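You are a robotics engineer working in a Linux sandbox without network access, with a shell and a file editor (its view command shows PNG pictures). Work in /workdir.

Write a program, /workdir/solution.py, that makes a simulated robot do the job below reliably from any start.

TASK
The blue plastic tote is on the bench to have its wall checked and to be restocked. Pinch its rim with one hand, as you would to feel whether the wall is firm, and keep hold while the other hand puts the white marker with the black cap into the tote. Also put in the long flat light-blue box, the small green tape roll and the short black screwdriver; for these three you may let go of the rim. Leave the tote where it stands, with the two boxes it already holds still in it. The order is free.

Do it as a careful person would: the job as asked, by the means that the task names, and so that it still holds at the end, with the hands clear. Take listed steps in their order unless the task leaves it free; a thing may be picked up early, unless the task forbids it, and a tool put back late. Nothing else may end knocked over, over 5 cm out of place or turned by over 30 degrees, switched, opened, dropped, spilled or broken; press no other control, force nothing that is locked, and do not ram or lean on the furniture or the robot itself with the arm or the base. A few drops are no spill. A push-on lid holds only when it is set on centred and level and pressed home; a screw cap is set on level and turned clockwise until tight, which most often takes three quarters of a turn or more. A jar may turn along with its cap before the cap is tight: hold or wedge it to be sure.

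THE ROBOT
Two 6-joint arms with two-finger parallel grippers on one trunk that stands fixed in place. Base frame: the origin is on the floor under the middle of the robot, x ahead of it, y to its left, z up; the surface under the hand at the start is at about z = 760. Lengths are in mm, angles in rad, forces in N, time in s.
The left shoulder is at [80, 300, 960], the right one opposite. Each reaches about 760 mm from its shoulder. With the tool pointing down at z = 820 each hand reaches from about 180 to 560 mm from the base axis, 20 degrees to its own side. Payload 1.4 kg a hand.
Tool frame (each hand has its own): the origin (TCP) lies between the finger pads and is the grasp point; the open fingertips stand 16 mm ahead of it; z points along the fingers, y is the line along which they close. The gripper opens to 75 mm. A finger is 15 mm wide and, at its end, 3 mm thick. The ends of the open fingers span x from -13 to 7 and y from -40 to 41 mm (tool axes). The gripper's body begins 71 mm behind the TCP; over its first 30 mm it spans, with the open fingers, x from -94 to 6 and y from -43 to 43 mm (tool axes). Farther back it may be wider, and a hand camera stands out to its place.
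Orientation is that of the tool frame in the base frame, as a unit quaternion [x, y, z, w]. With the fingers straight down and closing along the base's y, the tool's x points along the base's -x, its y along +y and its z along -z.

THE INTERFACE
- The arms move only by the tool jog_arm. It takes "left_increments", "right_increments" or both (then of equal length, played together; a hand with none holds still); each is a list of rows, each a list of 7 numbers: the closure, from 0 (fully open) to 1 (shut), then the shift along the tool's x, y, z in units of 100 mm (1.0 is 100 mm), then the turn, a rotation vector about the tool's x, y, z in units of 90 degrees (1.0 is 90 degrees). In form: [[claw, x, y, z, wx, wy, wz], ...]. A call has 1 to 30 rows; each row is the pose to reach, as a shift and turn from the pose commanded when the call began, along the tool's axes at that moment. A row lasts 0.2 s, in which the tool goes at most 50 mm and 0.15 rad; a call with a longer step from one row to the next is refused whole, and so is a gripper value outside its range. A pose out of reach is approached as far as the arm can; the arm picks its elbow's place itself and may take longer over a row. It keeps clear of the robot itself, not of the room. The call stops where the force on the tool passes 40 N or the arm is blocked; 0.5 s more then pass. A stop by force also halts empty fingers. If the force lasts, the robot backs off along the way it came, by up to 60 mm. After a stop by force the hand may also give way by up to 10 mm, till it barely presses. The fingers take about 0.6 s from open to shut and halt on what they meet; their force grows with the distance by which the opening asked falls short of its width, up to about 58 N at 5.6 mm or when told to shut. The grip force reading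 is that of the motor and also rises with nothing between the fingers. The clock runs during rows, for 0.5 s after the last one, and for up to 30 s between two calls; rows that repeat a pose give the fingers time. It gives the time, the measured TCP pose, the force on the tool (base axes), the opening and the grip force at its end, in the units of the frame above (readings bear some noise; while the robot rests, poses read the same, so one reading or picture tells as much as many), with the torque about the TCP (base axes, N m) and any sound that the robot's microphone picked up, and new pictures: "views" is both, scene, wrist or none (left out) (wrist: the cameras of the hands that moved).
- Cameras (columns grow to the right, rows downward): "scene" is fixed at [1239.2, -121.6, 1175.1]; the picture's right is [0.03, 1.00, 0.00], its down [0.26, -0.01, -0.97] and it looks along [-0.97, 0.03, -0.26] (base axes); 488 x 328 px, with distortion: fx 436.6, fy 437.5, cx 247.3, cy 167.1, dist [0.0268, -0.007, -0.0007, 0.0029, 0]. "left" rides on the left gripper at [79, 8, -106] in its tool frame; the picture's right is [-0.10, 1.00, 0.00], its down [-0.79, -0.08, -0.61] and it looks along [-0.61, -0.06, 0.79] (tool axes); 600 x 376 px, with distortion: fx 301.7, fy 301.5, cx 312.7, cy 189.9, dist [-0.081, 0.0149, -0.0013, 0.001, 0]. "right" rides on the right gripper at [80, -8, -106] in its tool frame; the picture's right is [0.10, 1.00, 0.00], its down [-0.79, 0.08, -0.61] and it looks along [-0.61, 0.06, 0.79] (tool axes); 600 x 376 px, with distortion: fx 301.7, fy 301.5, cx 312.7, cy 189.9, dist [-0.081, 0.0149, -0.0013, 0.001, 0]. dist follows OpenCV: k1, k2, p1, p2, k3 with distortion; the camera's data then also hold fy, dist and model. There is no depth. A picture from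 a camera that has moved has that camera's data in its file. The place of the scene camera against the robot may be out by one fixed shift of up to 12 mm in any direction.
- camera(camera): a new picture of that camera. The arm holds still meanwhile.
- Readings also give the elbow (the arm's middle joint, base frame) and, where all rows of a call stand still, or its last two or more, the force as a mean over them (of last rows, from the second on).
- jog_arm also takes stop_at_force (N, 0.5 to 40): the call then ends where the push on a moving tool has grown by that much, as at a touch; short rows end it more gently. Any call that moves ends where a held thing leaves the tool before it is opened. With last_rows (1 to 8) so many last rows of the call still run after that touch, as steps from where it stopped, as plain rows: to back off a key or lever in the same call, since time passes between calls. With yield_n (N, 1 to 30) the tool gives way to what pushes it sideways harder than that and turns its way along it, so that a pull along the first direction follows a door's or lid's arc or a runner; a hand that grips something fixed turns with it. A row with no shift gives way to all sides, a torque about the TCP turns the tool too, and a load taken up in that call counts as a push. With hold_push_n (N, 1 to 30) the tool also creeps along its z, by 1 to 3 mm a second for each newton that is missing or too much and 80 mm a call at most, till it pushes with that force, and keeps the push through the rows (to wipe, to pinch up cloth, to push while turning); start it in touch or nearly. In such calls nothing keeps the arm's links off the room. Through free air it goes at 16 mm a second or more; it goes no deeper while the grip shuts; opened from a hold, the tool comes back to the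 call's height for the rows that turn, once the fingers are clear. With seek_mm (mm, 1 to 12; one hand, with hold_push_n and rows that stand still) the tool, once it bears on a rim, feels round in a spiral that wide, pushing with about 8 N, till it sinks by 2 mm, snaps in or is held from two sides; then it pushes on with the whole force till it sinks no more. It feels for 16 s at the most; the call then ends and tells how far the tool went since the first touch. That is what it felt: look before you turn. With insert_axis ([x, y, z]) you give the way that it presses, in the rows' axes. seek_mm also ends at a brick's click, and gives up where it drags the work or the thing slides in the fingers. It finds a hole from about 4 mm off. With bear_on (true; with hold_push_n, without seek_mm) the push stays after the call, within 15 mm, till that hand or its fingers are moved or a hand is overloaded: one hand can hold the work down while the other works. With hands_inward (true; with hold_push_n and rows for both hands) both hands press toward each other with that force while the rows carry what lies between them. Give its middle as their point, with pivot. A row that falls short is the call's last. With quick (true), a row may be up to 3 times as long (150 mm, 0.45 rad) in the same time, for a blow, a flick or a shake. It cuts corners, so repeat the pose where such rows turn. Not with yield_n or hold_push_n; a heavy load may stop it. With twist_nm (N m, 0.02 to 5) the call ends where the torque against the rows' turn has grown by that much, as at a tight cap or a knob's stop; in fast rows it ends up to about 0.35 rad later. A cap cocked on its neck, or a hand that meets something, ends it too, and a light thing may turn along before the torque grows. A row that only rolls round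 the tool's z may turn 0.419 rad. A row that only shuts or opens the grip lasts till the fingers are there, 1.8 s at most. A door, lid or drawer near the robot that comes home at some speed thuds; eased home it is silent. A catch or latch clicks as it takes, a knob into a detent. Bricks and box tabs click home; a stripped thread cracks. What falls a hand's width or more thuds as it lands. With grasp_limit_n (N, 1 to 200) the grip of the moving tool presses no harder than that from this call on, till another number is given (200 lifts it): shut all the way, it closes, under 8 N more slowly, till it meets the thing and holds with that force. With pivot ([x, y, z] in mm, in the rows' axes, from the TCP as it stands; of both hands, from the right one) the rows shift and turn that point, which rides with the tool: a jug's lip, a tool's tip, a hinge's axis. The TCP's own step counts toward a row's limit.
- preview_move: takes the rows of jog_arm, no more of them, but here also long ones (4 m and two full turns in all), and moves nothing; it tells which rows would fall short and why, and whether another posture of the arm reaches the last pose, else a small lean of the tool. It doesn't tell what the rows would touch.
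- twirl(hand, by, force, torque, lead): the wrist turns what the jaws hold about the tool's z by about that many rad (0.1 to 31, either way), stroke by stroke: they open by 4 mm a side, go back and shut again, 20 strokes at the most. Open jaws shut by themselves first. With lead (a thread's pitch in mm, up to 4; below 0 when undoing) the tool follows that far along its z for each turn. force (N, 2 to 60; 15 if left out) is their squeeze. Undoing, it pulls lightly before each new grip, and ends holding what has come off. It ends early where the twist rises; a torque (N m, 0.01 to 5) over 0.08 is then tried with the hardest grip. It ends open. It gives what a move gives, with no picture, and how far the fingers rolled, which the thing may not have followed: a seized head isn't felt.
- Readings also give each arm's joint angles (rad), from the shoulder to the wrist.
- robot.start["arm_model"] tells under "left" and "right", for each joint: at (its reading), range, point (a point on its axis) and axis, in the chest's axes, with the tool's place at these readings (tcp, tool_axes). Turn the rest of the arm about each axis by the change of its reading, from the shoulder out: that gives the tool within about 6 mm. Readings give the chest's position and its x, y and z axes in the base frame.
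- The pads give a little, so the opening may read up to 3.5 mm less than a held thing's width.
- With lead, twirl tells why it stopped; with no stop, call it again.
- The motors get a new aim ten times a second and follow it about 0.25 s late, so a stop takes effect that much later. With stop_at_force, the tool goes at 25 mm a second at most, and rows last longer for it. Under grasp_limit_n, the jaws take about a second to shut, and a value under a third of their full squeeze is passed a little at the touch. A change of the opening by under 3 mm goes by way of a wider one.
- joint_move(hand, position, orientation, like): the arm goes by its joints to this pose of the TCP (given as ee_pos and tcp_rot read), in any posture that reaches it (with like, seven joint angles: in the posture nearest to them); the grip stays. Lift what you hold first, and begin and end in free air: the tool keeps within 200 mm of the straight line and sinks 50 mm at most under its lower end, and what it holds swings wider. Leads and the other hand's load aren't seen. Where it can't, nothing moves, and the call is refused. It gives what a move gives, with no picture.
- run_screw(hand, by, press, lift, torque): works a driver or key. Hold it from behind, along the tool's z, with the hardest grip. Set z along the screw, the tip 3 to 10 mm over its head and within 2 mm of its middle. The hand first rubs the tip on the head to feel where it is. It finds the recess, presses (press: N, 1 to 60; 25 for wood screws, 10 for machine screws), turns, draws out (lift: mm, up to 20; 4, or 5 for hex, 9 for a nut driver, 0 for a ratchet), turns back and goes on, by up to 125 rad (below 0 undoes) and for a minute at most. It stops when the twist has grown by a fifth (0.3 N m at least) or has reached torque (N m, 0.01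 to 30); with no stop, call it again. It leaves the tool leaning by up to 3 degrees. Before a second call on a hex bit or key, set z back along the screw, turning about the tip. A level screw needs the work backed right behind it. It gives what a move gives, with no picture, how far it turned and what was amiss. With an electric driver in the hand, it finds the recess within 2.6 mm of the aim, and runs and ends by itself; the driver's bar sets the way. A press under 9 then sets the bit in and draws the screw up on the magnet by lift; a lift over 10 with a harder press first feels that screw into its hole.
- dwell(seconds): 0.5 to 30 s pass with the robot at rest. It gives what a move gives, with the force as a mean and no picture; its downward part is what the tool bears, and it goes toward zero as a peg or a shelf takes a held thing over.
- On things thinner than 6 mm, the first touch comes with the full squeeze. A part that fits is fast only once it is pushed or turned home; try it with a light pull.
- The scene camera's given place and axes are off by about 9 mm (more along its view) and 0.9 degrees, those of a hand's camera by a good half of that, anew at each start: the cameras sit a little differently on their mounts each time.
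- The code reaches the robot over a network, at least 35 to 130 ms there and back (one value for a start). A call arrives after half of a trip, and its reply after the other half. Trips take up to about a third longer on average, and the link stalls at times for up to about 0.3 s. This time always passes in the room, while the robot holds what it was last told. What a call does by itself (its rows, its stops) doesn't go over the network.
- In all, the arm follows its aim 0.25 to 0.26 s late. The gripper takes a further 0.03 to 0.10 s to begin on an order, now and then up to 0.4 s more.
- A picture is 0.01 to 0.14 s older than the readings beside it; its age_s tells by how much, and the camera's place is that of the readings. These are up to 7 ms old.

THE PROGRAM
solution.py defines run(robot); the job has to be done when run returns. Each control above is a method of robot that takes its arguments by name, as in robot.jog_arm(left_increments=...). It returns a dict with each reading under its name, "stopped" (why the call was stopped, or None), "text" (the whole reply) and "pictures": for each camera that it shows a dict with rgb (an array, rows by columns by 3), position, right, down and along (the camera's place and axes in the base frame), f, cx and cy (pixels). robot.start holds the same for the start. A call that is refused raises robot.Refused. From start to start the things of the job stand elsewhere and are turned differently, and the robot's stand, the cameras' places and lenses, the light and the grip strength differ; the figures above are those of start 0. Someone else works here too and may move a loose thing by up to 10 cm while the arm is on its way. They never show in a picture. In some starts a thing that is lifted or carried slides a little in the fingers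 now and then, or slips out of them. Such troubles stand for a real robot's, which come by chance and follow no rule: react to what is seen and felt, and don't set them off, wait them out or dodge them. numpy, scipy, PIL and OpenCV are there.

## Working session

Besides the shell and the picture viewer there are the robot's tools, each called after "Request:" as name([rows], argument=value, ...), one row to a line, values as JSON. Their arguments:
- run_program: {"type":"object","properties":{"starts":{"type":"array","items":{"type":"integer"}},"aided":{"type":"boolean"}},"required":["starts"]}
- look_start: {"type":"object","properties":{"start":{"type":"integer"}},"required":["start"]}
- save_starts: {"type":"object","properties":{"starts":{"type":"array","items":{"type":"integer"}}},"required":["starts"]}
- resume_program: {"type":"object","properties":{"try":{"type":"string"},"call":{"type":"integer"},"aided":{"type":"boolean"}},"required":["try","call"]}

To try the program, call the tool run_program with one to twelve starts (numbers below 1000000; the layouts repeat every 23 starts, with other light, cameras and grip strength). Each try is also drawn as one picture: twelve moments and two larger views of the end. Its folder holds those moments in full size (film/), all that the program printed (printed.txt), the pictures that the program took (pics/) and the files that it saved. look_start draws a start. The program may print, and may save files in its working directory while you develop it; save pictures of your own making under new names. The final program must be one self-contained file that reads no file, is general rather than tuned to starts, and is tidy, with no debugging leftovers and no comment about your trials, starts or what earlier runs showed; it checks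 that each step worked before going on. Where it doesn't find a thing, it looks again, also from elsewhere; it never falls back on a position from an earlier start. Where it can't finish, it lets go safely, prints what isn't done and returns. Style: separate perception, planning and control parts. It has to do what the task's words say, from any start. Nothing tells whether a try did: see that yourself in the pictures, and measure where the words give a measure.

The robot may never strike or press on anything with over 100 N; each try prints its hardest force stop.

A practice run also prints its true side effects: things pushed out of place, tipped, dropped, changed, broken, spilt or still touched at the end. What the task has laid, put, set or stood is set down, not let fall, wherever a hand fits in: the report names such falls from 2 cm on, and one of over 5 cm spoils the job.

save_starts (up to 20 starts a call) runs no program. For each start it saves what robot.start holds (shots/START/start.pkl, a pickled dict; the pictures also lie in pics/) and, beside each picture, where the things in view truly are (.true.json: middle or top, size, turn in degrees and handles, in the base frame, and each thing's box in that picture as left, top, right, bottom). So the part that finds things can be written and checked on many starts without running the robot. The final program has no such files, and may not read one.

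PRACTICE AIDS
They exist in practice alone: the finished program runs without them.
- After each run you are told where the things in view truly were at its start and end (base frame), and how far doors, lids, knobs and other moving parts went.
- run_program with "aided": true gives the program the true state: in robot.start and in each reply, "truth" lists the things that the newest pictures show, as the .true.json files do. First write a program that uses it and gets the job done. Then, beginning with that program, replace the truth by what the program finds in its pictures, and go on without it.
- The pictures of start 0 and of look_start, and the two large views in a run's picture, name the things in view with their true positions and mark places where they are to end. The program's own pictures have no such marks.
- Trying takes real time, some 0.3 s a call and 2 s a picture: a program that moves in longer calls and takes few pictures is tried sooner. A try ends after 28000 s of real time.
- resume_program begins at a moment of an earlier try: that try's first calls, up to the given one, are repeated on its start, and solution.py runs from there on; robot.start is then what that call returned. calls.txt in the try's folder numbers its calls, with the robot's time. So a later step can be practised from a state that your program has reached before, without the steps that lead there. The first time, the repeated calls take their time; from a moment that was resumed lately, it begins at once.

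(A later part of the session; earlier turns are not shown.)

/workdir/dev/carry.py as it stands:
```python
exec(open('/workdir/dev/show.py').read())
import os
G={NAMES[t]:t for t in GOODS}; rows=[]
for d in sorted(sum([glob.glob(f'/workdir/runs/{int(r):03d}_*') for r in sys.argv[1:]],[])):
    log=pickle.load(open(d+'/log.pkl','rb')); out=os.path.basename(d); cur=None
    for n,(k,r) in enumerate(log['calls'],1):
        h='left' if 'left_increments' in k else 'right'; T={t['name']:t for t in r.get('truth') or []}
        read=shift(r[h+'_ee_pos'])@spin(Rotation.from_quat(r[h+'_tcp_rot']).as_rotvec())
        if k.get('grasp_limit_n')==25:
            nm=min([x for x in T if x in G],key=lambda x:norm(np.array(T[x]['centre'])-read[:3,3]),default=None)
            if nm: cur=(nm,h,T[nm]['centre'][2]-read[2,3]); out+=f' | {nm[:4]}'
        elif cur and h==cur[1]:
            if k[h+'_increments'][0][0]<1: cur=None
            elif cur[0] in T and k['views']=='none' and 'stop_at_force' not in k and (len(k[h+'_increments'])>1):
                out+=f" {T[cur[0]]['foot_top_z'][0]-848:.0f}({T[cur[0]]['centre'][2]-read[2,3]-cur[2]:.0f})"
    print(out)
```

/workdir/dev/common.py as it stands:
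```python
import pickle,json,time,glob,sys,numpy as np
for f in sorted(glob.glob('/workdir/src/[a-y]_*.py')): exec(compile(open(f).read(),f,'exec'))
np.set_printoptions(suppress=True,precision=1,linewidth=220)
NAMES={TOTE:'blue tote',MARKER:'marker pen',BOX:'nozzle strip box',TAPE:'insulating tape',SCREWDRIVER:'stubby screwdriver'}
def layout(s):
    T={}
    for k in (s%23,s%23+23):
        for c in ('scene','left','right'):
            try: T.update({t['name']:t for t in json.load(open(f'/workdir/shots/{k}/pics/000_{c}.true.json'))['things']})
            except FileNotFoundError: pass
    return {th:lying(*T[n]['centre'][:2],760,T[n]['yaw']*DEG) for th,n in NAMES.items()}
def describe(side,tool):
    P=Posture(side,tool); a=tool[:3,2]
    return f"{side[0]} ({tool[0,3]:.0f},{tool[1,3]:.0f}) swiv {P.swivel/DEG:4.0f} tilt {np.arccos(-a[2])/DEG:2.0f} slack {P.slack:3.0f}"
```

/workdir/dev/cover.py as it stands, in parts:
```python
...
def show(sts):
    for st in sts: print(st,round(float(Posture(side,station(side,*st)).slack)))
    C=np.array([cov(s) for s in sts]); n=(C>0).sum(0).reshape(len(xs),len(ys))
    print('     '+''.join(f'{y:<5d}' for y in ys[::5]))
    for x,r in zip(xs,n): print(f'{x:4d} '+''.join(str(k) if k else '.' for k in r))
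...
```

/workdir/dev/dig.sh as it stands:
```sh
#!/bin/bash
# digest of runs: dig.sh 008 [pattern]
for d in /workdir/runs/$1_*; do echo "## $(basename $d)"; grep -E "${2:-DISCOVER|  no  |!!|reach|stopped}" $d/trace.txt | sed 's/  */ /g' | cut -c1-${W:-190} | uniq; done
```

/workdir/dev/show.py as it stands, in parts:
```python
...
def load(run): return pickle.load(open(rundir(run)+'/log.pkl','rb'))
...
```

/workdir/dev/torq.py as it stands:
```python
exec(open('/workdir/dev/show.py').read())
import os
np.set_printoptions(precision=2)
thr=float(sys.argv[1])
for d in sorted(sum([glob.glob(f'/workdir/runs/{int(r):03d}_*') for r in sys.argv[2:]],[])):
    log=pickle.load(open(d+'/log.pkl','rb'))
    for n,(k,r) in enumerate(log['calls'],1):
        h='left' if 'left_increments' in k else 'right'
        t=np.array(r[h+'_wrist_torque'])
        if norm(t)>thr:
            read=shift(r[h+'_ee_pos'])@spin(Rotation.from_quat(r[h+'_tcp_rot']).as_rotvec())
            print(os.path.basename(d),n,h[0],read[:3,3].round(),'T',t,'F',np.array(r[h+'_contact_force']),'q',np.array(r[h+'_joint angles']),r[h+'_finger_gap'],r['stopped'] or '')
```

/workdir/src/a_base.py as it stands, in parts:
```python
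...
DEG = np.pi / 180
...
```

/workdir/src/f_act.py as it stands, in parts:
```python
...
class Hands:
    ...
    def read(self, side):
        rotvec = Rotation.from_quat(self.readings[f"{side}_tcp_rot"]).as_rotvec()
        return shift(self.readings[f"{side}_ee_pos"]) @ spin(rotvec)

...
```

Request:
run_program(starts=[111,108,115,116,117,118,119,120,121,122], aided=true)

```text
start 111: the program ran to its end; ended at 264 s after 160 calls; force stops 0; side effects: none; picture: runs/013_start111/film.png
truly, at the start (base frame, mm): marker pen middle [469.0, -383.0, 769.0], turned -3.0 degrees; blue tote middle [499.0, -78.0, 804.0], turned 13.0 degrees; nozzle strip box middle [371.0, 249.0, 770.0], turned -101.0 degrees; insulating tape middle [487.0, 377.0, 769.0], turned -169.0 degrees; stubby screwdriver middle [472.0, -495.0, 776.0], turned -84.0 degrees; filter box middle [455.0, -78.0, 795.0], turned 103.0 degrees; lint-free foam pad middle [635.0, -375.0, 776.0]; tool drawer middle [480.0, 310.0, 609.0], slid to 0.0 (shut 0.0, open 340.0); swab box middle [541.0, -68.0, 795.0], turned 103.0 degrees; blue print button middle [685.0, -262.0, 788.0], slid to -0.0 (shut 0.0, open 4.0); cartridge drawer middle [480.0, -140.0, 609.0], slid to 0.0 (shut 0.0, open 340.0); ink cartridge middle [727.0, 210.0, 835.0], turned -90.0 degrees; proof printer power switch middle [750.0, -262.0, 790.0], turned to 90.0 degrees (shut 0.0, open 90.0); bench scale tare button middle [634.0, -575.0, 779.0], slid to -0.0 (shut 0.0, open 2.0); lab beaker middle [770.0, -380.0, 807.0], turned -90.0 degrees; proof head middle [792.0, 210.0, 865.0], slid to 0.0 (shut 0.0, open 350.0)
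truly, at the end (base frame, mm): marker pen middle [505.0, -96.0, 834.0], turned 103.0 degrees; blue tote middle [499.0, -78.0, 804.0], turned 13.0 degrees; nozzle strip box middle [453.0, -87.0, 836.0], turned -77.0 degrees; insulating tape middle [532.0, -4.0, 835.0], turned -172.0 degrees; stubby screwdriver middle [562.0, -112.0, 842.0], turned -76.0 degrees; filter box middle [455.0, -78.0, 795.0], turned 103.0 degrees; lint-free foam pad middle [635.0, -375.0, 776.0]; swab box middle [541.0, -68.0, 795.0], turned 103.0 degrees; tool drawer middle [480.0, 310.0, 609.0], slid to 0.0 (shut 0.0, open 340.0); blue print button middle [685.0, -262.0, 788.0], slid to -0.0 (shut 0.0, open 4.0)
truly, parts that move: tool drawer slides from 0 (shut) to 340 (open) mm: 0 at the start, 0 to 0 on the way, 0 at the end; blue print button slides from 0 (shut) to 4 (open) mm: -0 at the start, -0 to -0 on the way, -0 at the end; cartridge drawer slides from 0 (shut) to 340 (open) mm: 0 at the start, 0 to 0 on the way, 0 at the end; proof printer power switch turns from 0 (shut) to 90 (open) degrees: 90 at the start, 90 to 90 on the way, 90 at the end; bench scale tare button slides from 0 (shut) to 2 (open) mm: -0 at the start, -0 to -0 on the way, -0 at the end; proof head slides from 0 (shut) to 350 (open) mm: 0 at the start, 0 to 0 on the way, 0 at the end; tape drawer slides from 0 (shut) to 340 (open) mm: 0 at the start, 0 to 0 on the way, 0 at the end
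light-blue box: it has slipped out of the fingers
The marker is in the tote.
The light-blue box is in the tote.
The tape roll is in the tote.
The screwdriver is in the tote.

start 108: the program ran to its end; ended at 204 s after 135 calls; force stops 0; side effects: none; picture: runs/013_start108/film.png
truly, at the start (base frame, mm): marker pen middle [545.0, -221.0, 769.0], turned 166.0 degrees; blue tote middle [445.0, -16.0, 804.0], turned 62.0 degrees; nozzle strip box middle [444.0, 204.0, 770.0], turned 12.0 degrees; insulating tape middle [527.0, 502.0, 769.0], turned 155.0 degrees; stubby screwdriver middle [368.0, -242.0, 776.0], turned -134.0 degrees; lint-free foam pad middle [635.0, -325.0, 776.0]; filter box middle [416.0, -49.0, 795.0], turned 152.0 degrees; tool drawer middle [480.0, 360.0, 609.0], slid to 0.0 (shut 0.0, open 340.0); swab box middle [465.0, 22.0, 795.0], turned 152.0 degrees; blue print button middle [685.0, -212.0, 788.0], slid to -0.0 (shut 0.0, open 4.0); ink cartridge middle [727.0, 260.0, 835.0], turned -90.0 degrees; cartridge drawer middle [480.0, -90.0, 609.0], slid to 0.0 (shut 0.0, open 340.0); proof printer power switch middle [750.0, -212.0, 790.0], turned to 90.0 degrees (shut 0.0, open 90.0); bench scale middle [720.0, -470.0, 769.0], turned -90.0 degrees; lab beaker middle [770.0, -330.0, 807.0], turned -90.0 degrees; proof head middle [792.0, 260.0, 865.0], slid to 0.0 (shut 0.0, open 350.0)
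truly, at the end (base frame, mm): marker pen middle [460.0, -24.0, 834.0], turned 152.0 degrees; blue tote middle [445.0, -16.0, 804.0], turned 62.0 degrees; nozzle strip box middle [463.0, 27.0, 836.0], turned -28.0 degrees; insulating tape middle [365.0, -29.0, 835.0], turned 33.0 degrees; stubby screwdriver middle [464.0, -80.0, 842.0], turned 152.0 degrees; filter box middle [416.0, -51.0, 795.0], turned 152.0 degrees; swab box middle [465.0, 22.0, 795.0], turned 152.0 degrees; lint-free foam pad middle [635.0, -325.0, 776.0]; tool drawer middle [480.0, 360.0, 609.0], slid to 0.0 (shut 0.0, open 340.0)
truly, parts that move: tool drawer slides from 0 (shut) to 340 (open) mm: 0 at the start, 0 to 0 on the way, 0 at the end; blue print button slides from 0 (shut) to 4 (open) mm: -0 at the start, -0 to -0 on the way, -0 at the end; cartridge drawer slides from 0 (shut) to 340 (open) mm: 0 at the start, 0 to 0 on the way, 0 at the end; proof printer power switch turns from 0 (shut) to 90 (open) degrees: 90 at the start, 90 to 90 on the way, 90 at the end; proof head slides from 0 (shut) to 350 (open) mm: 0 at the start, 0 to 0 on the way, 0 at the end; tape drawer slides from 0 (shut) to 340 (open) mm: 0 at the start, 0 to 0 on the way, 0 at the end; bench scale tare button slides from 0 (shut) to 2 (open) mm: -0 at the start, -0 to -0 on the way, -0 at the end
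The marker is in the tote.
The light-blue box is in the tote.
The tape roll is in the tote.
The screwdriver is in the tote.

start 115: the program ran to its end; ended at 373 s after 247 calls; force stops 0; side effects: none; picture: runs/013_start115/film.png
truly, at the start (base frame, mm): marker pen middle [432.0, -302.0, 769.0], turned 20.0 degrees; blue tote middle [455.0, -116.0, 804.0], turned 77.0 degrees; nozzle strip box middle [526.0, 177.0, 770.0], turned 100.0 degrees; insulating tape middle [405.0, 265.0, 769.0], turned -84.0 degrees; stubby screwdriver middle [498.0, -407.0, 776.0], turned -164.0 degrees; filter box middle [435.0, -156.0, 795.0], turned 167.0 degrees; swab box middle [465.0, -74.0, 795.0], turned 167.0 degrees; lint-free foam pad middle [635.0, -375.0, 776.0]; blue print button middle [685.0, -262.0, 788.0], slid to -0.0 (shut 0.0, open 4.0); cartridge drawer middle [480.0, -140.0, 609.0], slid to 0.0 (shut 0.0, open 340.0); ink cartridge middle [727.0, 210.0, 835.0], turned -90.0 degrees; proof printer power switch middle [750.0, -262.0, 790.0], turned to 90.0 degrees (shut 0.0, open 90.0); bench scale tare button middle [634.0, -575.0, 779.0], slid to -0.0 (shut 0.0, open 2.0); bench scale middle [720.0, -520.0, 769.0], turned -90.0 degrees; proof head middle [792.0, 210.0, 865.0], slid to 0.0 (shut 0.0, open 350.0); rubber stamp middle [630.0, -665.0, 799.0], turned -90.0 degrees
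truly, at the end (base frame, mm): marker pen middle [465.0, -179.0, 835.0], turned -13.0 degrees; blue tote middle [455.0, -116.0, 804.0], turned 76.0 degrees; nozzle strip box middle [459.0, -67.0, 836.0], turned 166.0 degrees; insulating tape middle [384.0, -124.0, 835.0], turned -157.0 degrees; stubby screwdriver middle [498.0, -129.0, 842.0], turned 164.0 degrees; filter box middle [435.0, -156.0, 795.0], turned 166.0 degrees; swab box middle [465.0, -75.0, 795.0], turned 166.0 degrees; lint-free foam pad middle [635.0, -375.0, 776.0]; tool drawer middle [480.0, 310.0, 609.0], slid to 0.0 (shut 0.0, open 340.0)
truly, parts that move: blue print button slides from 0 (shut) to 4 (open) mm: -0 at the start, -0 to -0 on the way, -0 at the end; cartridge drawer slides from 0 (shut) to 340 (open) mm: 0 at the start, 0 to 0 on the way, 0 at the end; proof printer power switch turns from 0 (shut) to 90 (open) degrees: 90 at the start, 90 to 90 on the way, 90 at the end; bench scale tare button slides from 0 (shut) to 2 (open) mm: -0 at the start, -0 to -0 on the way, -0 at the end; proof head slides from 0 (shut) to 350 (open) mm: 0 at the start, 0 to 0 on the way, 0 at the end; tape drawer slides from 0 (shut) to 340 (open) mm: 0 at the start, 0 to 0 on the way, 0 at the end; tool drawer slides from 0 (shut) to 340 (open) mm: 0 at the start, 0 to 0 on the way, 0 at the end
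light-blue box: the light-blue box isn't where it was
light-blue box: the light-blue box isn't where it was
light-blue box: the light-blue box isn't where it was
light-blue box: the light-blue box isn't where it was
light-blue box: the light-blue box isn't where it was
light-blue box: the light-blue box isn't where it was
The marker is in the tote.
The light-blue box is in the tote.
The tape roll is in the tote.
The screwdriver is in the tote.

start 116: the program ran to its end; ended at 207 s after 134 calls; force stops 0; side effects: none; picture: runs/013_start116/film.png
truly, at the start (base frame, mm): marker pen middle [529.0, -230.0, 769.0], turned -10.0 degrees; blue tote middle [412.0, -37.0, 804.0], turned -176.0 degrees; nozzle strip box middle [447.0, 221.0, 770.0], turned -155.0 degrees; insulating tape middle [572.0, 449.0, 769.0], turned 113.0 degrees; stubby screwdriver middle [503.0, -348.0, 776.0], turned 114.0 degrees; lint-free foam pad middle [635.0, -325.0, 776.0]; swab box middle [369.0, -40.0, 795.0], turned -86.0 degrees; filter box middle [456.0, -44.0, 795.0], turned -86.0 degrees; blue print button middle [685.0, -212.0, 788.0], slid to -0.0 (shut 0.0, open 4.0); ink cartridge middle [727.0, 260.0, 835.0], turned -90.0 degrees; cartridge drawer middle [480.0, -90.0, 609.0], slid to 0.0 (shut 0.0, open 340.0); proof printer power switch middle [750.0, -212.0, 790.0], turned to 90.0 degrees (shut 0.0, open 90.0); bench scale middle [720.0, -470.0, 769.0], turned -90.0 degrees; lab beaker middle [770.0, -330.0, 807.0], turned -90.0 degrees; proof head middle [792.0, 260.0, 865.0], slid to 0.0 (shut 0.0, open 350.0); rubber stamp middle [630.0, -615.0, 799.0], turned -90.0 degrees
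truly, at the end (base frame, mm): marker pen middle [415.0, -55.0, 834.0], turned 93.0 degrees; blue tote middle [412.0, -37.0, 804.0], turned -177.0 degrees; nozzle strip box middle [365.0, -50.0, 836.0], turned 93.0 degrees; insulating tape middle [457.0, 29.0, 835.0], turned 107.0 degrees; stubby screwdriver middle [464.0, -74.0, 842.0], turned -87.0 degrees; swab box middle [369.0, -40.0, 795.0], turned -87.0 degrees; filter box middle [457.0, -45.0, 795.0], turned -86.0 degrees; lint-free foam pad middle [635.0, -325.0, 776.0]; tool drawer middle [480.0, 360.0, 609.0], slid to 0.0 (shut 0.0, open 340.0)
truly, parts that move: blue print button slides from 0 (shut) to 4 (open) mm: -0 at the start, -0 to -0 on the way, -0 at the end; cartridge drawer slides from 0 (shut) to 340 (open) mm: 0 at the start, 0 to 0 on the way, 0 at the end; proof printer power switch turns from 0 (shut) to 90 (open) degrees: 90 at the start, 90 to 90 on the way, 90 at the end; proof head slides from 0 (shut) to 350 (open) mm: 0 at the start, 0 to 0 on the way, 0 at the end; tape drawer slides from 0 (shut) to 340 (open) mm: 0 at the start, 0 to 0 on the way, 0 at the end; tool drawer slides from 0 (shut) to 340 (open) mm: 0 at the start, 0 to 0 on the way, 0 at the end; bench scale tare button slides from 0 (shut) to 2 (open) mm: -0 at the start, -0 to -0 on the way, -0 at the end
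The marker is in the tote.
The light-blue box is in the tote.
The tape roll is in the tote.
The screwdriver is in the tote.

start 117: the program ran to its end; ended at 235 s after 149 calls; force stops 0; side effects: none; picture: runs/013_start117/film.png
truly, at the start (base frame, mm): marker pen middle [390.0, -279.0, 769.0], turned -176.0 degrees; blue tote middle [436.0, 27.0, 804.0], turned -148.0 degrees; nozzle strip box middle [398.0, 342.0, 770.0], turned -33.0 degrees; insulating tape middle [604.0, 454.0, 769.0], turned -72.0 degrees; stubby screwdriver middle [463.0, -467.0, 776.0], turned 162.0 degrees; lint-free foam pad middle [635.0, -325.0, 776.0]; filter box middle [478.0, 41.0, 795.0], turned -58.0 degrees; swab box middle [399.0, 4.0, 795.0], turned -58.0 degrees; blue print button middle [685.0, -212.0, 788.0], slid to -0.0 (shut 0.0, open 4.0); ink cartridge middle [727.0, 260.0, 835.0], turned -90.0 degrees; cartridge drawer middle [480.0, -90.0, 609.0], slid to 0.0 (shut 0.0, open 340.0); proof printer power switch middle [750.0, -212.0, 790.0], turned to 90.0 degrees (shut 0.0, open 90.0); bench scale middle [720.0, -470.0, 769.0], turned -90.0 degrees; lab beaker middle [770.0, -330.0, 807.0], turned -90.0 degrees; proof head middle [792.0, 260.0, 865.0], slid to 0.0 (shut 0.0, open 350.0); rubber stamp middle [630.0, -615.0, 799.0], turned -90.0 degrees
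truly, at the end (base frame, mm): marker pen middle [447.0, 9.0, 833.0], turned 122.0 degrees; blue tote middle [436.0, 27.0, 804.0], turned -148.0 degrees; nozzle strip box middle [474.0, 54.0, 836.0], turned -59.0 degrees; insulating tape middle [362.0, 58.0, 835.0], turned -51.0 degrees; stubby screwdriver middle [421.0, -39.0, 842.0], turned 122.0 degrees; swab box middle [400.0, 4.0, 795.0], turned -58.0 degrees; filter box middle [478.0, 41.0, 795.0], turned -58.0 degrees; lint-free foam pad middle [635.0, -325.0, 776.0]; tool drawer middle [480.0, 360.0, 609.0], slid to 0.0 (shut 0.0, open 340.0)
truly, parts that move: blue print button slides from 0 (shut) to 4 (open) mm: -0 at the start, -0 to -0 on the way, -0 at the end; cartridge drawer slides from 0 (shut) to 340 (open) mm: 0 at the start, 0 to 0 on the way, 0 at the end; proof printer power switch turns from 0 (shut) to 90 (open) degrees: 90 at the start, 90 to 90 on the way, 90 at the end; proof head slides from 0 (shut) to 350 (open) mm: 0 at the start, 0 to 0 on the way, 0 at the end; tape drawer slides from 0 (shut) to 340 (open) mm: 0 at the start, 0 to 0 on the way, 0 at the end; tool drawer slides from 0 (shut) to 340 (open) mm: 0 at the start, 0 to 0 on the way, 0 at the end; bench scale tare button slides from 0 (shut) to 2 (open) mm: -0 at the start, -0 to -0 on the way, -0 at the end
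marker: the marker isn't where it was
The marker is in the tote.
The light-blue box is in the tote.
The tape roll is in the tote.
The screwdriver is in the tote.

start 118: the program ran to its end; ended at 218 s after 138 calls; force stops 0; side effects: none; picture: runs/013_start118/film.png
truly, at the start (base frame, mm): marker pen middle [352.0, -207.0, 769.0], turned -172.0 degrees; blue tote middle [419.0, -19.0, 804.0], turned -173.0 degrees; nozzle strip box middle [357.0, 250.0, 770.0], turned 47.0 degrees; insulating tape middle [462.0, 501.0, 769.0], turned -44.0 degrees; stubby screwdriver middle [456.0, -444.0, 776.0], turned 65.0 degrees; lint-free foam pad middle [585.0, -325.0, 776.0]; blue print button middle [635.0, -212.0, 788.0], slid to -0.0 (shut 0.0, open 4.0); ink cartridge middle [677.0, 260.0, 835.0], turned -90.0 degrees; swab box middle [376.0, -24.0, 795.0], turned -83.0 degrees; filter box middle [463.0, -24.0, 795.0], turned -83.0 degrees; bench scale tare button middle [584.0, -525.0, 779.0], slid to -0.0 (shut 0.0, open 2.0); proof printer power switch middle [700.0, -212.0, 790.0], turned to 90.0 degrees (shut 0.0, open 90.0); lab beaker middle [720.0, -330.0, 807.0], turned -90.0 degrees; bench scale middle [670.0, -470.0, 769.0], turned -90.0 degrees; proof head middle [742.0, 260.0, 865.0], slid to 0.0 (shut 0.0, open 350.0); rubber stamp middle [580.0, -615.0, 799.0], turned -90.0 degrees
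truly, at the end (base frame, mm): marker pen middle [421.0, -43.0, 834.0], turned -83.0 degrees; blue tote middle [419.0, -20.0, 804.0], turned -173.0 degrees; nozzle strip box middle [369.0, -17.0, 836.0], turned -84.0 degrees; insulating tape middle [458.0, 52.0, 835.0], turned -129.0 degrees; stubby screwdriver middle [473.0, -62.0, 842.0], turned 96.0 degrees; lint-free foam pad middle [585.0, -325.0, 776.0]; swab box middle [377.0, -25.0, 795.0], turned -83.0 degrees; bench scale tare button middle [584.0, -525.0, 779.0], slid to -0.0 (shut 0.0, open 2.0); filter box middle [463.0, -25.0, 795.0], turned -83.0 degrees; tool drawer middle [430.0, 360.0, 609.0], slid to 0.0 (shut 0.0, open 340.0); blue print button middle [635.0, -212.0, 788.0], slid to -0.0 (shut 0.0, open 4.0); ink cartridge middle [677.0, 260.0, 835.0], turned -90.0 degrees
truly, parts that move: blue print button slides from 0 (shut) to 4 (open) mm: -0 at the start, -0 to -0 on the way, -0 at the end; bench scale tare button slides from 0 (shut) to 2 (open) mm: -0 at the start, -0 to -0 on the way, -0 at the end; proof printer power switch turns from 0 (shut) to 90 (open) degrees: 90 at the start, 90 to 90 on the way, 90 at the end; proof head slides from 0 (shut) to 350 (open) mm: 0 at the start, 0 to 0 on the way, 0 at the end; tool drawer slides from 0 (shut) to 340 (open) mm: 0 at the start, 0 to 0 on the way, 0 at the end; cartridge drawer slides from 0 (shut) to 340 (open) mm: 0 at the start, 0 to 0 on the way, 0 at the end; tape drawer slides from 0 (shut) to 340 (open) mm: 0 at the start, 0 to 0 on the way, 0 at the end
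The marker is in the tote.
The light-blue box is in the tote.
The tape roll is in the tote.
The screwdriver is in the tote.

start 119: the program ran to its end; ended at 257 s after 170 calls; force stops 0; side effects: none; picture: runs/013_start119/film.png
truly, at the start (base frame, mm): marker pen middle [443.0, -242.0, 769.0], turned -20.0 degrees; blue tote middle [482.0, -71.0, 804.0], turned 99.0 degrees; nozzle strip box middle [436.0, 256.0, 770.0], turned 149.0 degrees; insulating tape middle [583.0, 402.0, 769.0], turned -64.0 degrees; stubby screwdriver middle [397.0, -360.0, 776.0], turned -100.0 degrees; filter box middle [479.0, -115.0, 795.0], turned -171.0 degrees; lint-free foam pad middle [635.0, -325.0, 776.0]; swab box middle [475.0, -29.0, 795.0], turned -171.0 degrees; blue print button middle [685.0, -212.0, 788.0], slid to -0.0 (shut 0.0, open 4.0); ink cartridge middle [727.0, 260.0, 835.0], turned -90.0 degrees; bench scale tare button middle [634.0, -525.0, 779.0], slid to -0.0 (shut 0.0, open 2.0); cartridge drawer middle [480.0, -90.0, 609.0], slid to 0.0 (shut 0.0, open 340.0); proof printer power switch middle [750.0, -212.0, 790.0], turned to 90.0 degrees (shut 0.0, open 90.0); bench scale middle [720.0, -470.0, 769.0], turned -90.0 degrees; proof head middle [792.0, 260.0, 865.0], slid to 0.0 (shut 0.0, open 350.0); rubber stamp middle [630.0, -615.0, 799.0], turned -90.0 degrees
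truly, at the end (base frame, mm): marker pen middle [518.0, -136.0, 834.0], turned 9.0 degrees; blue tote middle [482.0, -71.0, 804.0], turned 99.0 degrees; nozzle strip box middle [469.0, -25.0, 836.0], turned -171.0 degrees; insulating tape middle [422.0, -107.0, 835.0], turned -130.0 degrees; stubby screwdriver middle [529.0, -67.0, 842.0], turned 11.0 degrees; filter box middle [480.0, -118.0, 795.0], turned -172.0 degrees; swab box middle [475.0, -28.0, 795.0], turned -171.0 degrees; lint-free foam pad middle [635.0, -325.0, 776.0]; tool drawer middle [480.0, 360.0, 609.0], slid to 0.0 (shut 0.0, open 340.0)
truly, parts that move: blue print button slides from 0 (shut) to 4 (open) mm: -0 at the start, -0 to -0 on the way, -0 at the end; bench scale tare button slides from 0 (shut) to 2 (open) mm: -0 at the start, -0 to -0 on the way, -0 at the end; cartridge drawer slides from 0 (shut) to 340 (open) mm: 0 at the start, 0 to 0 on the way, 0 at the end; proof printer power switch turns from 0 (shut) to 90 (open) degrees: 90 at the start, 90 to 90 on the way, 90 at the end; proof head slides from 0 (shut) to 350 (open) mm: 0 at the start, 0 to 0 on the way, 0 at the end; tape drawer slides from 0 (shut) to 340 (open) mm: 0 at the start, 0 to 0 on the way, 0 at the end; tool drawer slides from 0 (shut) to 340 (open) mm: 0 at the start, 0 to 0 on the way, 0 at the end
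The marker is in the tote.
The light-blue box is in the tote.
The tape roll is in the tote.
The screwdriver is in the tote.

start 120: the program ran to its end; ended at 208 s after 136 calls; force stops 0; side effects: none; picture: runs/013_start120/film.png
truly, at the start (base frame, mm): marker pen middle [480.0, -250.0, 769.0], turned 0.0 degrees; blue tote middle [465.0, -39.0, 804.0], turned 154.0 degrees; nozzle strip box middle [425.0, 209.0, 770.0], turned -174.0 degrees; insulating tape middle [561.0, 440.0, 769.0], turned 171.0 degrees; stubby screwdriver middle [484.0, -457.0, 776.0], turned -31.0 degrees; lint-free foam pad middle [635.0, -325.0, 776.0]; filter box middle [499.0, -67.0, 795.0], turned -116.0 degrees; swab box middle [426.0, -20.0, 795.0], turned -116.0 degrees; blue print button middle [685.0, -212.0, 788.0], slid to -0.0 (shut 0.0, open 4.0); ink cartridge middle [727.0, 260.0, 835.0], turned -90.0 degrees; cartridge drawer middle [480.0, -90.0, 609.0], slid to 0.0 (shut 0.0, open 340.0); proof printer power switch middle [750.0, -212.0, 790.0], turned to 90.0 degrees (shut 0.0, open 90.0); bench scale middle [720.0, -470.0, 769.0], turned -90.0 degrees; lab beaker middle [770.0, -330.0, 807.0], turned -90.0 degrees; proof head middle [792.0, 260.0, 865.0], slid to 0.0 (shut 0.0, open 350.0); rubber stamp middle [630.0, -615.0, 799.0], turned -90.0 degrees
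truly, at the end (base frame, mm): marker pen middle [459.0, -54.0, 834.0], turned 64.0 degrees; blue tote middle [465.0, -40.0, 804.0], turned 154.0 degrees; nozzle strip box middle [422.0, -19.0, 836.0], turned -117.0 degrees; insulating tape middle [538.0, -3.0, 835.0], turned 126.0 degrees; stubby screwdriver middle [483.0, -101.0, 842.0], turned 64.0 degrees; filter box middle [499.0, -68.0, 795.0], turned -116.0 degrees; swab box middle [426.0, -21.0, 795.0], turned -116.0 degrees; lint-free foam pad middle [635.0, -325.0, 776.0]; tool drawer middle [480.0, 360.0, 609.0], slid to 0.0 (shut 0.0, open 340.0); bench scale tare button middle [634.0, -525.0, 779.0], slid to -0.0 (shut 0.0, open 2.0)
truly, parts that move: blue print button slides from 0 (shut) to 4 (open) mm: -0 at the start, -0 to -0 on the way, -0 at the end; cartridge drawer slides from 0 (shut) to 340 (open) mm: 0 at the start, 0 to 0 on the way, 0 at the end; proof printer power switch turns from 0 (shut) to 90 (open) degrees: 90 at the start, 90 to 90 on the way, 90 at the end; proof head slides from 0 (shut) to 350 (open) mm: 0 at the start, 0 to 0 on the way, 0 at the end; tape drawer slides from 0 (shut) to 340 (open) mm: 0 at the start, 0 to 0 on the way, 0 at the end; tool drawer slides from 0 (shut) to 340 (open) mm: 0 at the start, 0 to 0 on the way, 0 at the end; bench scale tare button slides from 0 (shut) to 2 (open) mm: -0 at the start, -0 to -0 on the way, -0 at the end
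The marker is in the tote.
The light-blue box is in the tote.
The tape roll is in the tote.
The screwdriver is in the tote.

start 121: the program ran to its end; ended at 233 s after 153 calls; force stops 0; side effects: none; picture: runs/013_start121/film.png
truly, at the start (base frame, mm): marker pen middle [422.0, -324.0, 769.0], turned -95.0 degrees; blue tote middle [469.0, 0.0, 804.0], turned -2.0 degrees; nozzle strip box middle [431.0, 265.0, 770.0], turned -109.0 degrees; insulating tape middle [551.0, 313.0, 769.0], turned 26.0 degrees; stubby screwdriver middle [567.0, -364.0, 776.0], turned -58.0 degrees; filter box middle [426.0, 12.0, 795.0], turned 88.0 degrees; lint-free foam pad middle [685.0, -325.0, 776.0]; tool drawer middle [530.0, 360.0, 609.0], slid to 0.0 (shut 0.0, open 340.0); swab box middle [512.0, -2.0, 795.0], turned 88.0 degrees; blue print button middle [735.0, -212.0, 788.0], slid to -0.0 (shut 0.0, open 4.0); cartridge drawer middle [530.0, -90.0, 609.0], slid to 0.0 (shut 0.0, open 340.0); ink cartridge middle [777.0, 260.0, 835.0], turned -90.0 degrees; tape drawer middle [530.0, -540.0, 609.0], slid to 0.0 (shut 0.0, open 340.0); proof printer power switch middle [800.0, -212.0, 790.0], turned to 90.0 degrees (shut 0.0, open 90.0); bench scale middle [770.0, -470.0, 769.0], turned -90.0 degrees; lab beaker middle [820.0, -330.0, 807.0], turned -90.0 degrees
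truly, at the end (base frame, mm): marker pen middle [467.0, -17.0, 834.0], turned -93.0 degrees; blue tote middle [469.0, -1.0, 804.0], turned -3.0 degrees; nozzle strip box middle [421.0, 3.0, 836.0], turned -93.0 degrees; insulating tape middle [522.0, 62.0, 835.0], turned 23.0 degrees; stubby screwdriver middle [516.0, -42.0, 842.0], turned 86.0 degrees; filter box middle [427.0, 11.0, 795.0], turned 87.0 degrees
truly, parts that move: tool drawer slides from 0 (shut) to 340 (open) mm: 0 at the start, 0 to 0 on the way, 0 at the end; blue print button slides from 0 (shut) to 4 (open) mm: -0 at the start, -0 to -0 on the way, -0 at the end; cartridge drawer slides from 0 (shut) to 340 (open) mm: 0 at the start, 0 to 0 on the way, 0 at the end; tape drawer slides from 0 (shut) to 340 (open) mm: 0 at the start, 0 to 0 on the way, 0 at the end; proof printer power switch turns from 0 (shut) to 90 (open) degrees: 90 at the start, 90 to 90 on the way, 90 at the end; bench scale tare button slides from 0 (shut) to 2 (open) mm: -0 at the start, -0 to -0 on the way, -0 at the end; proof head slides from 0 (shut) to 350 (open) mm: 0 at the start, 0 to 0 on the way, 0 at the end
screwdriver: the screwdriver isn't where it was
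The marker is in the tote.
The light-blue box is in the tote.
The tape roll is in the tote.
The screwdriver is in the tote.

start 122: the program ran to its end; ended at 256 s after 157 calls; force stops 0; side effects: none; picture: runs/013_start122/film.png
truly, at the start (base frame, mm): marker pen middle [561.0, -244.0, 769.0], turned 61.0 degrees; blue tote middle [527.0, 2.0, 804.0], turned 14.0 degrees; nozzle strip box middle [519.0, 318.0, 770.0], turned 8.0 degrees; insulating tape middle [518.0, 568.0, 769.0], turned -31.0 degrees; stubby screwdriver middle [578.0, -417.0, 776.0], turned -166.0 degrees; lint-free foam pad middle [685.0, -275.0, 776.0]; filter box middle [483.0, 1.0, 795.0], turned 104.0 degrees; tool drawer middle [530.0, 410.0, 609.0], slid to 0.0 (shut 0.0, open 340.0); swab box middle [569.0, 13.0, 795.0], turned 104.0 degrees; bench scale tare button middle [684.0, -475.0, 779.0], slid to -0.0 (shut 0.0, open 2.0); tape drawer middle [530.0, -490.0, 609.0], slid to 0.0 (shut 0.0, open 340.0); blue print button middle [735.0, -162.0, 788.0], slid to -0.0 (shut 0.0, open 4.0); ink cartridge middle [777.0, 310.0, 835.0], turned -90.0 degrees; rubber stamp middle [680.0, -565.0, 799.0], turned -90.0 degrees; cartridge drawer middle [530.0, -40.0, 609.0], slid to 0.0 (shut 0.0, open 340.0); bench scale middle [770.0, -420.0, 769.0], turned -90.0 degrees
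truly, at the end (base frame, mm): marker pen middle [527.0, 9.0, 835.0], turned 104.0 degrees; blue tote middle [528.0, 1.0, 804.0], turned 14.0 degrees; nozzle strip box middle [478.0, -3.0, 836.0], turned -76.0 degrees; insulating tape middle [559.0, 76.0, 835.0], turned -45.0 degrees; stubby screwdriver middle [577.0, -54.0, 842.0], turned -132.0 degrees; filter box middle [484.0, -1.0, 795.0], turned 104.0 degrees
truly, parts that move: tool drawer slides from 0 (shut) to 340 (open) mm: 0 at the start, 0 to 0 on the way, 0 at the end; bench scale tare button slides from 0 (shut) to 2 (open) mm: -0 at the start, -0 to -0 on the way, -0 at the end; tape drawer slides from 0 (shut) to 340 (open) mm: 0 at the start, 0 to 0 on the way, 0 at the end; blue print button slides from 0 (shut) to 4 (open) mm: -0 at the start, -0 to -0 on the way, -0 at the end; cartridge drawer slides from 0 (shut) to 340 (open) mm: 0 at the start, 0 to 0 on the way, 0 at the end; proof printer power switch turns from 0 (shut) to 90 (open) degrees: 90 at the start, 90 to 90 on the way, 90 at the end; proof head slides from 0 (shut) to 350 (open) mm: 0 at the start, 0 to 0 on the way, 0 at the end; cleaner spray bottle trigger turns from 0 (shut) to 20 (open) degrees: -0 at the start, -0 to -0 on the way, -0 at the end
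screwdriver: the screwdriver isn't where it was
The marker is in the tote.
The light-blue box is in the tote.
The tape roll is in the tote.
The screwdriver is in the tote.
```

```bash
cd /workdir; W=200 dev/dig.sh 013 '  no  |!!|reach|stopped'; grep -n 'DISCOVER' runs/013_start115/trace.txt | cut -c1-200; python dev/carry.py 13 | cut -c1-200; python dev/torq.py 0.6 13
```

```text
## 013_start108
## 013_start111
 #70 t132.0 l n5 d[ -62.1 4.8 -110.6] -> [369.2, 256.5, 896.6] gap 21.5 ff 0.0 F [0.7, -0.2, 0.5] stopped in row 5 (left hand): the held thing left the tool; the commanded pose is now the measured one
!! it has slipped out of the fingers
## 013_start115
 no light-bl at [540. 179. 760.] 101 err [14. 2.] 1 s0.99 w1.00 v0.38 l0.50 obs50
!! the light-blue box isn't where it was
 no light-bl at [540. 180. 760.] 101 err [14. 3.] 1 s0.99 w1.00 v0.39 l0.44 obs57
!! the light-blue box isn't where it was
 no light-bl at [539. 179. 760.] 101 err [14. 2.] 1 s0.99 w1.00 v0.40 l0.73 obs64
!! the light-blue box isn't where it was
 no light-bl at [539. 179. 760.] 101 err [14. 2.] 1 s0.99 w1.00 v0.39 l0.45 obs71
!! the light-blue box isn't where it was
 no light-bl at [539. 180. 760.] 100 err [14. 3.] 0 s0.98 w0.98 v0.38 l0.30 obs78
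!! the light-blue box isn't where it was
 no light-bl at [539. 179. 760.] 101 err [14. 2.] 1 s0.99 w1.00 v0.38 l0.41 obs85
!! the light-blue box isn't where it was
## 013_start116
## 013_start117
 no marker at [ 392. -275. 760.] -175 err [-30. -88.] 6 s0.00 w0.04 v0.92 l0.20 obs44
!! the marker isn't where it was
## 013_start118
## 013_start119
## 013_start120
## 013_start121
 no screwdri at [ 573. -373. 760.] -60 err [38. 71.] -21 s0.00 w0.08 v1.00 l0.16 obs59
!! the screwdriver isn't where it was
## 013_start122
 no screwdri at [ 565. -434. 760.] -169 err [-13. -17.] -3 s0.76 w0.22 v0.59 l0.31 obs59
!! the screwdriver isn't where it was
14:   DISCOVER blue tote | q0.75 s0.97 w0.95 v0.83 l0.63 at [ 445. -121.  745.] 75 err [-10.  -5.] -2 | q0.40 s0.94 w0.93 v0.50 l0.50 at [403. -58. 773.] 80 err [-52.  58.] 3
22:   DISCOVER tape roll | q0.94 s0.97 w0.94 v1.00 l1.00 at [411. 272. 762.] -0 err [6. 7.] 84
27:   DISCOVER light-blue box | q0.81 s0.98 w0.90 v1.00 l0.77 at [533. 184. 758.] 102 err [7. 7.] 2 | q0.32 s0.96 w1.00 v0.34 l0.63 at [551. 116. 760.] 99 err [ 25. -61.] -1
34:   DISCOVER marker | q0.89 s0.96 w0.96 v1.00 l0.89 at [ 442. -305.  758.] 20 err [10. -3.] 0 | q0.25 s0.57 w0.43 v0.66 l0.65 at [668.  43. 758.] -112 err [236. 345.] 48
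39:   DISCOVER screwdriver | q0.67 s0.96 w1.00 v1.00 l0.48 at [ 508. -412.  760.] -166 err [10. -5.] -2 | q0.26 s0.67 w0.50 v0.65 l0.46 at [496. 630. 758.] 0 err [  -2. 1037.] -16
117:   DISCOVER light-blue box | q0.85 s0.97 w0.96 v1.00 l0.79 at [542. 181. 754.] 100 err [16.  4.] -0 | q0.30 s0.74 w0.33 v0.87 l0.49 at [519. 251. 760.] -80 err [-7. 74.] -0
144:   DISCOVER light-blue box | q0.81 s0.98 w0.97 v1.00 l0.71 at [534. 183. 757.] 102 err [9. 6.] 2 | q0.26 s0.72 w0.33 v0.90 l0.40 at [521. 246. 758.] -80 err [-4. 69.] 0
171:   DISCOVER light-blue box | q0.92 s0.99 w1.00 v0.95 l0.86 at [537. 176. 757.] 99 err [12. -1.] -1 | q0.32 s0.77 w0.40 v0.85 l0.44 at [520. 247. 760.] -79 err [-5. 70.] 1
198:   DISCOVER light-blue box | q0.91 s0.99 w1.00 v0.95 l0.84 at [538. 176. 757.] 100 err [13. -1.] -0 | q0.27 s0.79 w0.40 v0.84 l0.30 at [520. 241. 761.] -80 err [-5. 64.] 0
225:   DISCOVER light-blue box | q0.91 s0.99 w1.00 v0.95 l0.85 at [538. 176. 757.] 99 err [13. -1.] -1 | q0.30 s0.77 w0.33 v0.85 l0.46 at [520. 246. 761.] -80 err [-5. 69.] 0
252:   DISCOVER light-blue box | q0.89 s0.97 w0.97 v1.00 l0.87 at [544. 180. 754.] 99 err [19.  3.] -1 | q0.29 s0.76 w0.33 v0.86 l0.44 at [524. 245. 758.] -80 err [-1. 68.] -0
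013_start108 | mark 12(-1) 25(1) | nozz 15(-5) 33(-7) | insu 24(-1) 16(-3) | stub 31(-0) 26(-3)
013_start111 | mark 24(-2) 32(1) | nozz -88(-120) | nozz 30(-1) 18(-11) | insu 26(-1) 29(-0) | stub 29(-1) 23(-12)
013_start115 | mark 25(-1) 31(1) | nozz 19(-2) 27(-2) | insu 27(-2) 28(-6) | stub 25(1) 29(-0)
013_start116 | mark 19(-0) 28(-1) | nozz 14(-1) 30(-1) | insu 17(-2) 29(0) | stub 21(0) 32(-0) 28(-0)
013_start117 | mark 9(0) 23(0) | nozz 23(-2) 25(-6) | insu 25(-13) 21(-10) | stub 21(0) 28(-1)
013_start118 | mark 32(-1) 24(-4) | nozz 19(-0) 25(-4) | insu 24(-1) 29(-1) | stub 29(-1) 29(-4)
013_start119 | mark 22(-1) 30(-0) | nozz 19(-2) 31(-3) | insu 15(-3) 28(-3) | stub 29(-2) 28(-2)
013_start120 | mark 28(1) 25(1) | nozz 11(-4) 28(-6) | insu 15(-2) 30(-2) | stub 19(-1) 28(1)
013_start121 | mark 28(-1) 28(-2) | nozz 21(-1) 30(-2) | insu 18(-2) 34(-3) | stub 14(-2) 32(-1)
013_start122 | mark 23(-1) 33(-4) | nozz 13(-1) 30(-2) | insu 17(-1) 30(1) | stub 17(0) 35(-2)
013_start111 136 r [ 484. -507.  938.] T [-0.48 -0.66  0.09] F [-12.2   8.2  -5.7] q [-0.58  0.87  0.    0.77  1.4   1.41  0.91] 74.6 
013_start111 137 r [ 484. -507.  939.] T [-0.46 -0.63 -0.02] F [-8.1  6.5 -4.3] q [-0.58  0.87  0.    0.77  1.4   1.41  0.91] 74.6 
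```

```bash
cd /workdir; grep -E 'right hand err' runs/013_start111/trace.txt | cut -c1-120 | tail -8; grep -E '#13[3-9] ' runs/013_start111/trace.txt | cut -c1-220; python - <<'EOF'
exec(open('/workdir/dev/show.py').read())
import os
np.set_printoptions(precision=1)
for d in sorted(glob.glob('/workdir/runs/013_*')):
    log=pickle.load(open(d+'/log.pkl','rb')); st=log['obs'][-1]['before'][0]
    print(os.path.basename(d),'L',st[:6]/DEG,'R',st[12:18]/DEG)
EOF
python dev/show.py 13.115:50 13.115:49 13.122:59 13.122:58
```

```text
    obs45 right hand err [25. -4. -4.] [ 1.8  5.4 -0.4] change [-1.  0.  2.] [0.4 0.2 0. ] scre
    obs46 right hand err [18. 21. -5.] [-4.2  3.   2.7] change [ 6. -1. -2.] [-0.3  0.4  1. ]
    obs47 right hand err [12. 23. -3.] [-4.3  2.   2.8] change [-1.  0.  1.] [-0.1 -0.1  0.1] blue
    obs66 right hand err [  6. -25.   0.] [5.4 1.8 0.6] change [1. 0. 1.] [-0.   0.2  0.1]
    obs67 right hand err [  3. -25.  -1.] [5.2 1.9 0.8] change [-3.  1. -1.] [-0.1  0.1  0.2]
    obs68 right hand err [  4. -26.  -0.] [5.4 1.8 0.8] change [0. 1. 1.] [0.1 0.1 0. ]
    obs69 right hand err [-15. -24.   3.] [ 5.7 -2.5  0.8] change [ 0. -1.  0.] [ 0.6 -0.1  0. ]
    obs70 right hand err [-16. -24.   4.] [ 5.8 -2.5  0.9] change [-1. -1.  1.] [ 0.4 -0.   0. ] blue
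  #133 t222.1 l n3 d[ 64.5   1.3 -40.9]  -> [447.8, -31.5, 918.5] gap 73.9 ff 0.1 F [6.3, -7.1, 1.0] 
  #135 t226.4 l n14 d[  -0.6  403.4 -111.5]  -> [284.3, 347.9, 998.3] gap 73.9 ff 0.1 F [0.9, -0.6, -1.9] 
  #136 t231.2 r n18 d[-121.9 -171.   111.3]  -> [483.7, -506.8, 938.4] gap 74.6 ff 0.0 F [-12.2, 8.2, -5.7] 
  #138 t233.7 r n5 d[ 15.6 -30.5  97. ]  -> [440.0, -470.3, 841.6] gap 59.9 ff 0.1 F [4.3, -3.5, 0.4] 
013_start108 L [ 2.2  0.7 -1.1  3.4  0.1  3.5] R [ 1.2 -0.2 -0.9 -1.3  0.1  0.6]
013_start111 L [-0.8  0.2 -0.7  3.2 -0.6  1.3] R [-0.8 -0.3  1.2  4.8 -1.9 -1. ]
013_start115 L [ 0.5  0.7 -2.1 -0.6  0.1  1. ] R [ 0.1  0.1 -1.4 -1.2 -0.6 -2.3]
013_start116 L [ 0.8  0.8 -2.1  1.1  0.7 -1.1] R [ 0.1 -0.2 -0.7 -1.4 -0.6  0.7]
013_start117 L [ 2.3  0.6 -1.1  4.  -0.3 -1.4] R [ 0.4 -0.3 -0.4  0.1  1.   0.4]
013_start118 L [ 1.7 -0.  -0.1  3.8 -2.4 -2.2] R [-0.3 -0.2  0.3  2.4  0.9 -1.4]
013_start119 L [-0.3  0.4 -1.4 -0.9  1.5 -1.2] R [-0.4 -0.1 -1.  -0.8 -0.9 -1.2]
013_start120 L [-0.9  0.  -0.7  0.7  0.4 -5. ] R [-1.4 -0.2  0.1  3.4 -1.5 -1. ]
013_start121 L [ 0.6  0.2 -1.4 -0.5 -1.   1.9] R [-1.1  0.3 -1.3  0.1  0.4  1.2]
013_start122 L [-1.7  0.2 -1.4 -0.1  1.5 -1.6] R [-1.5  0.1 -0.1  3.2 -1.1 -0.6]
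```

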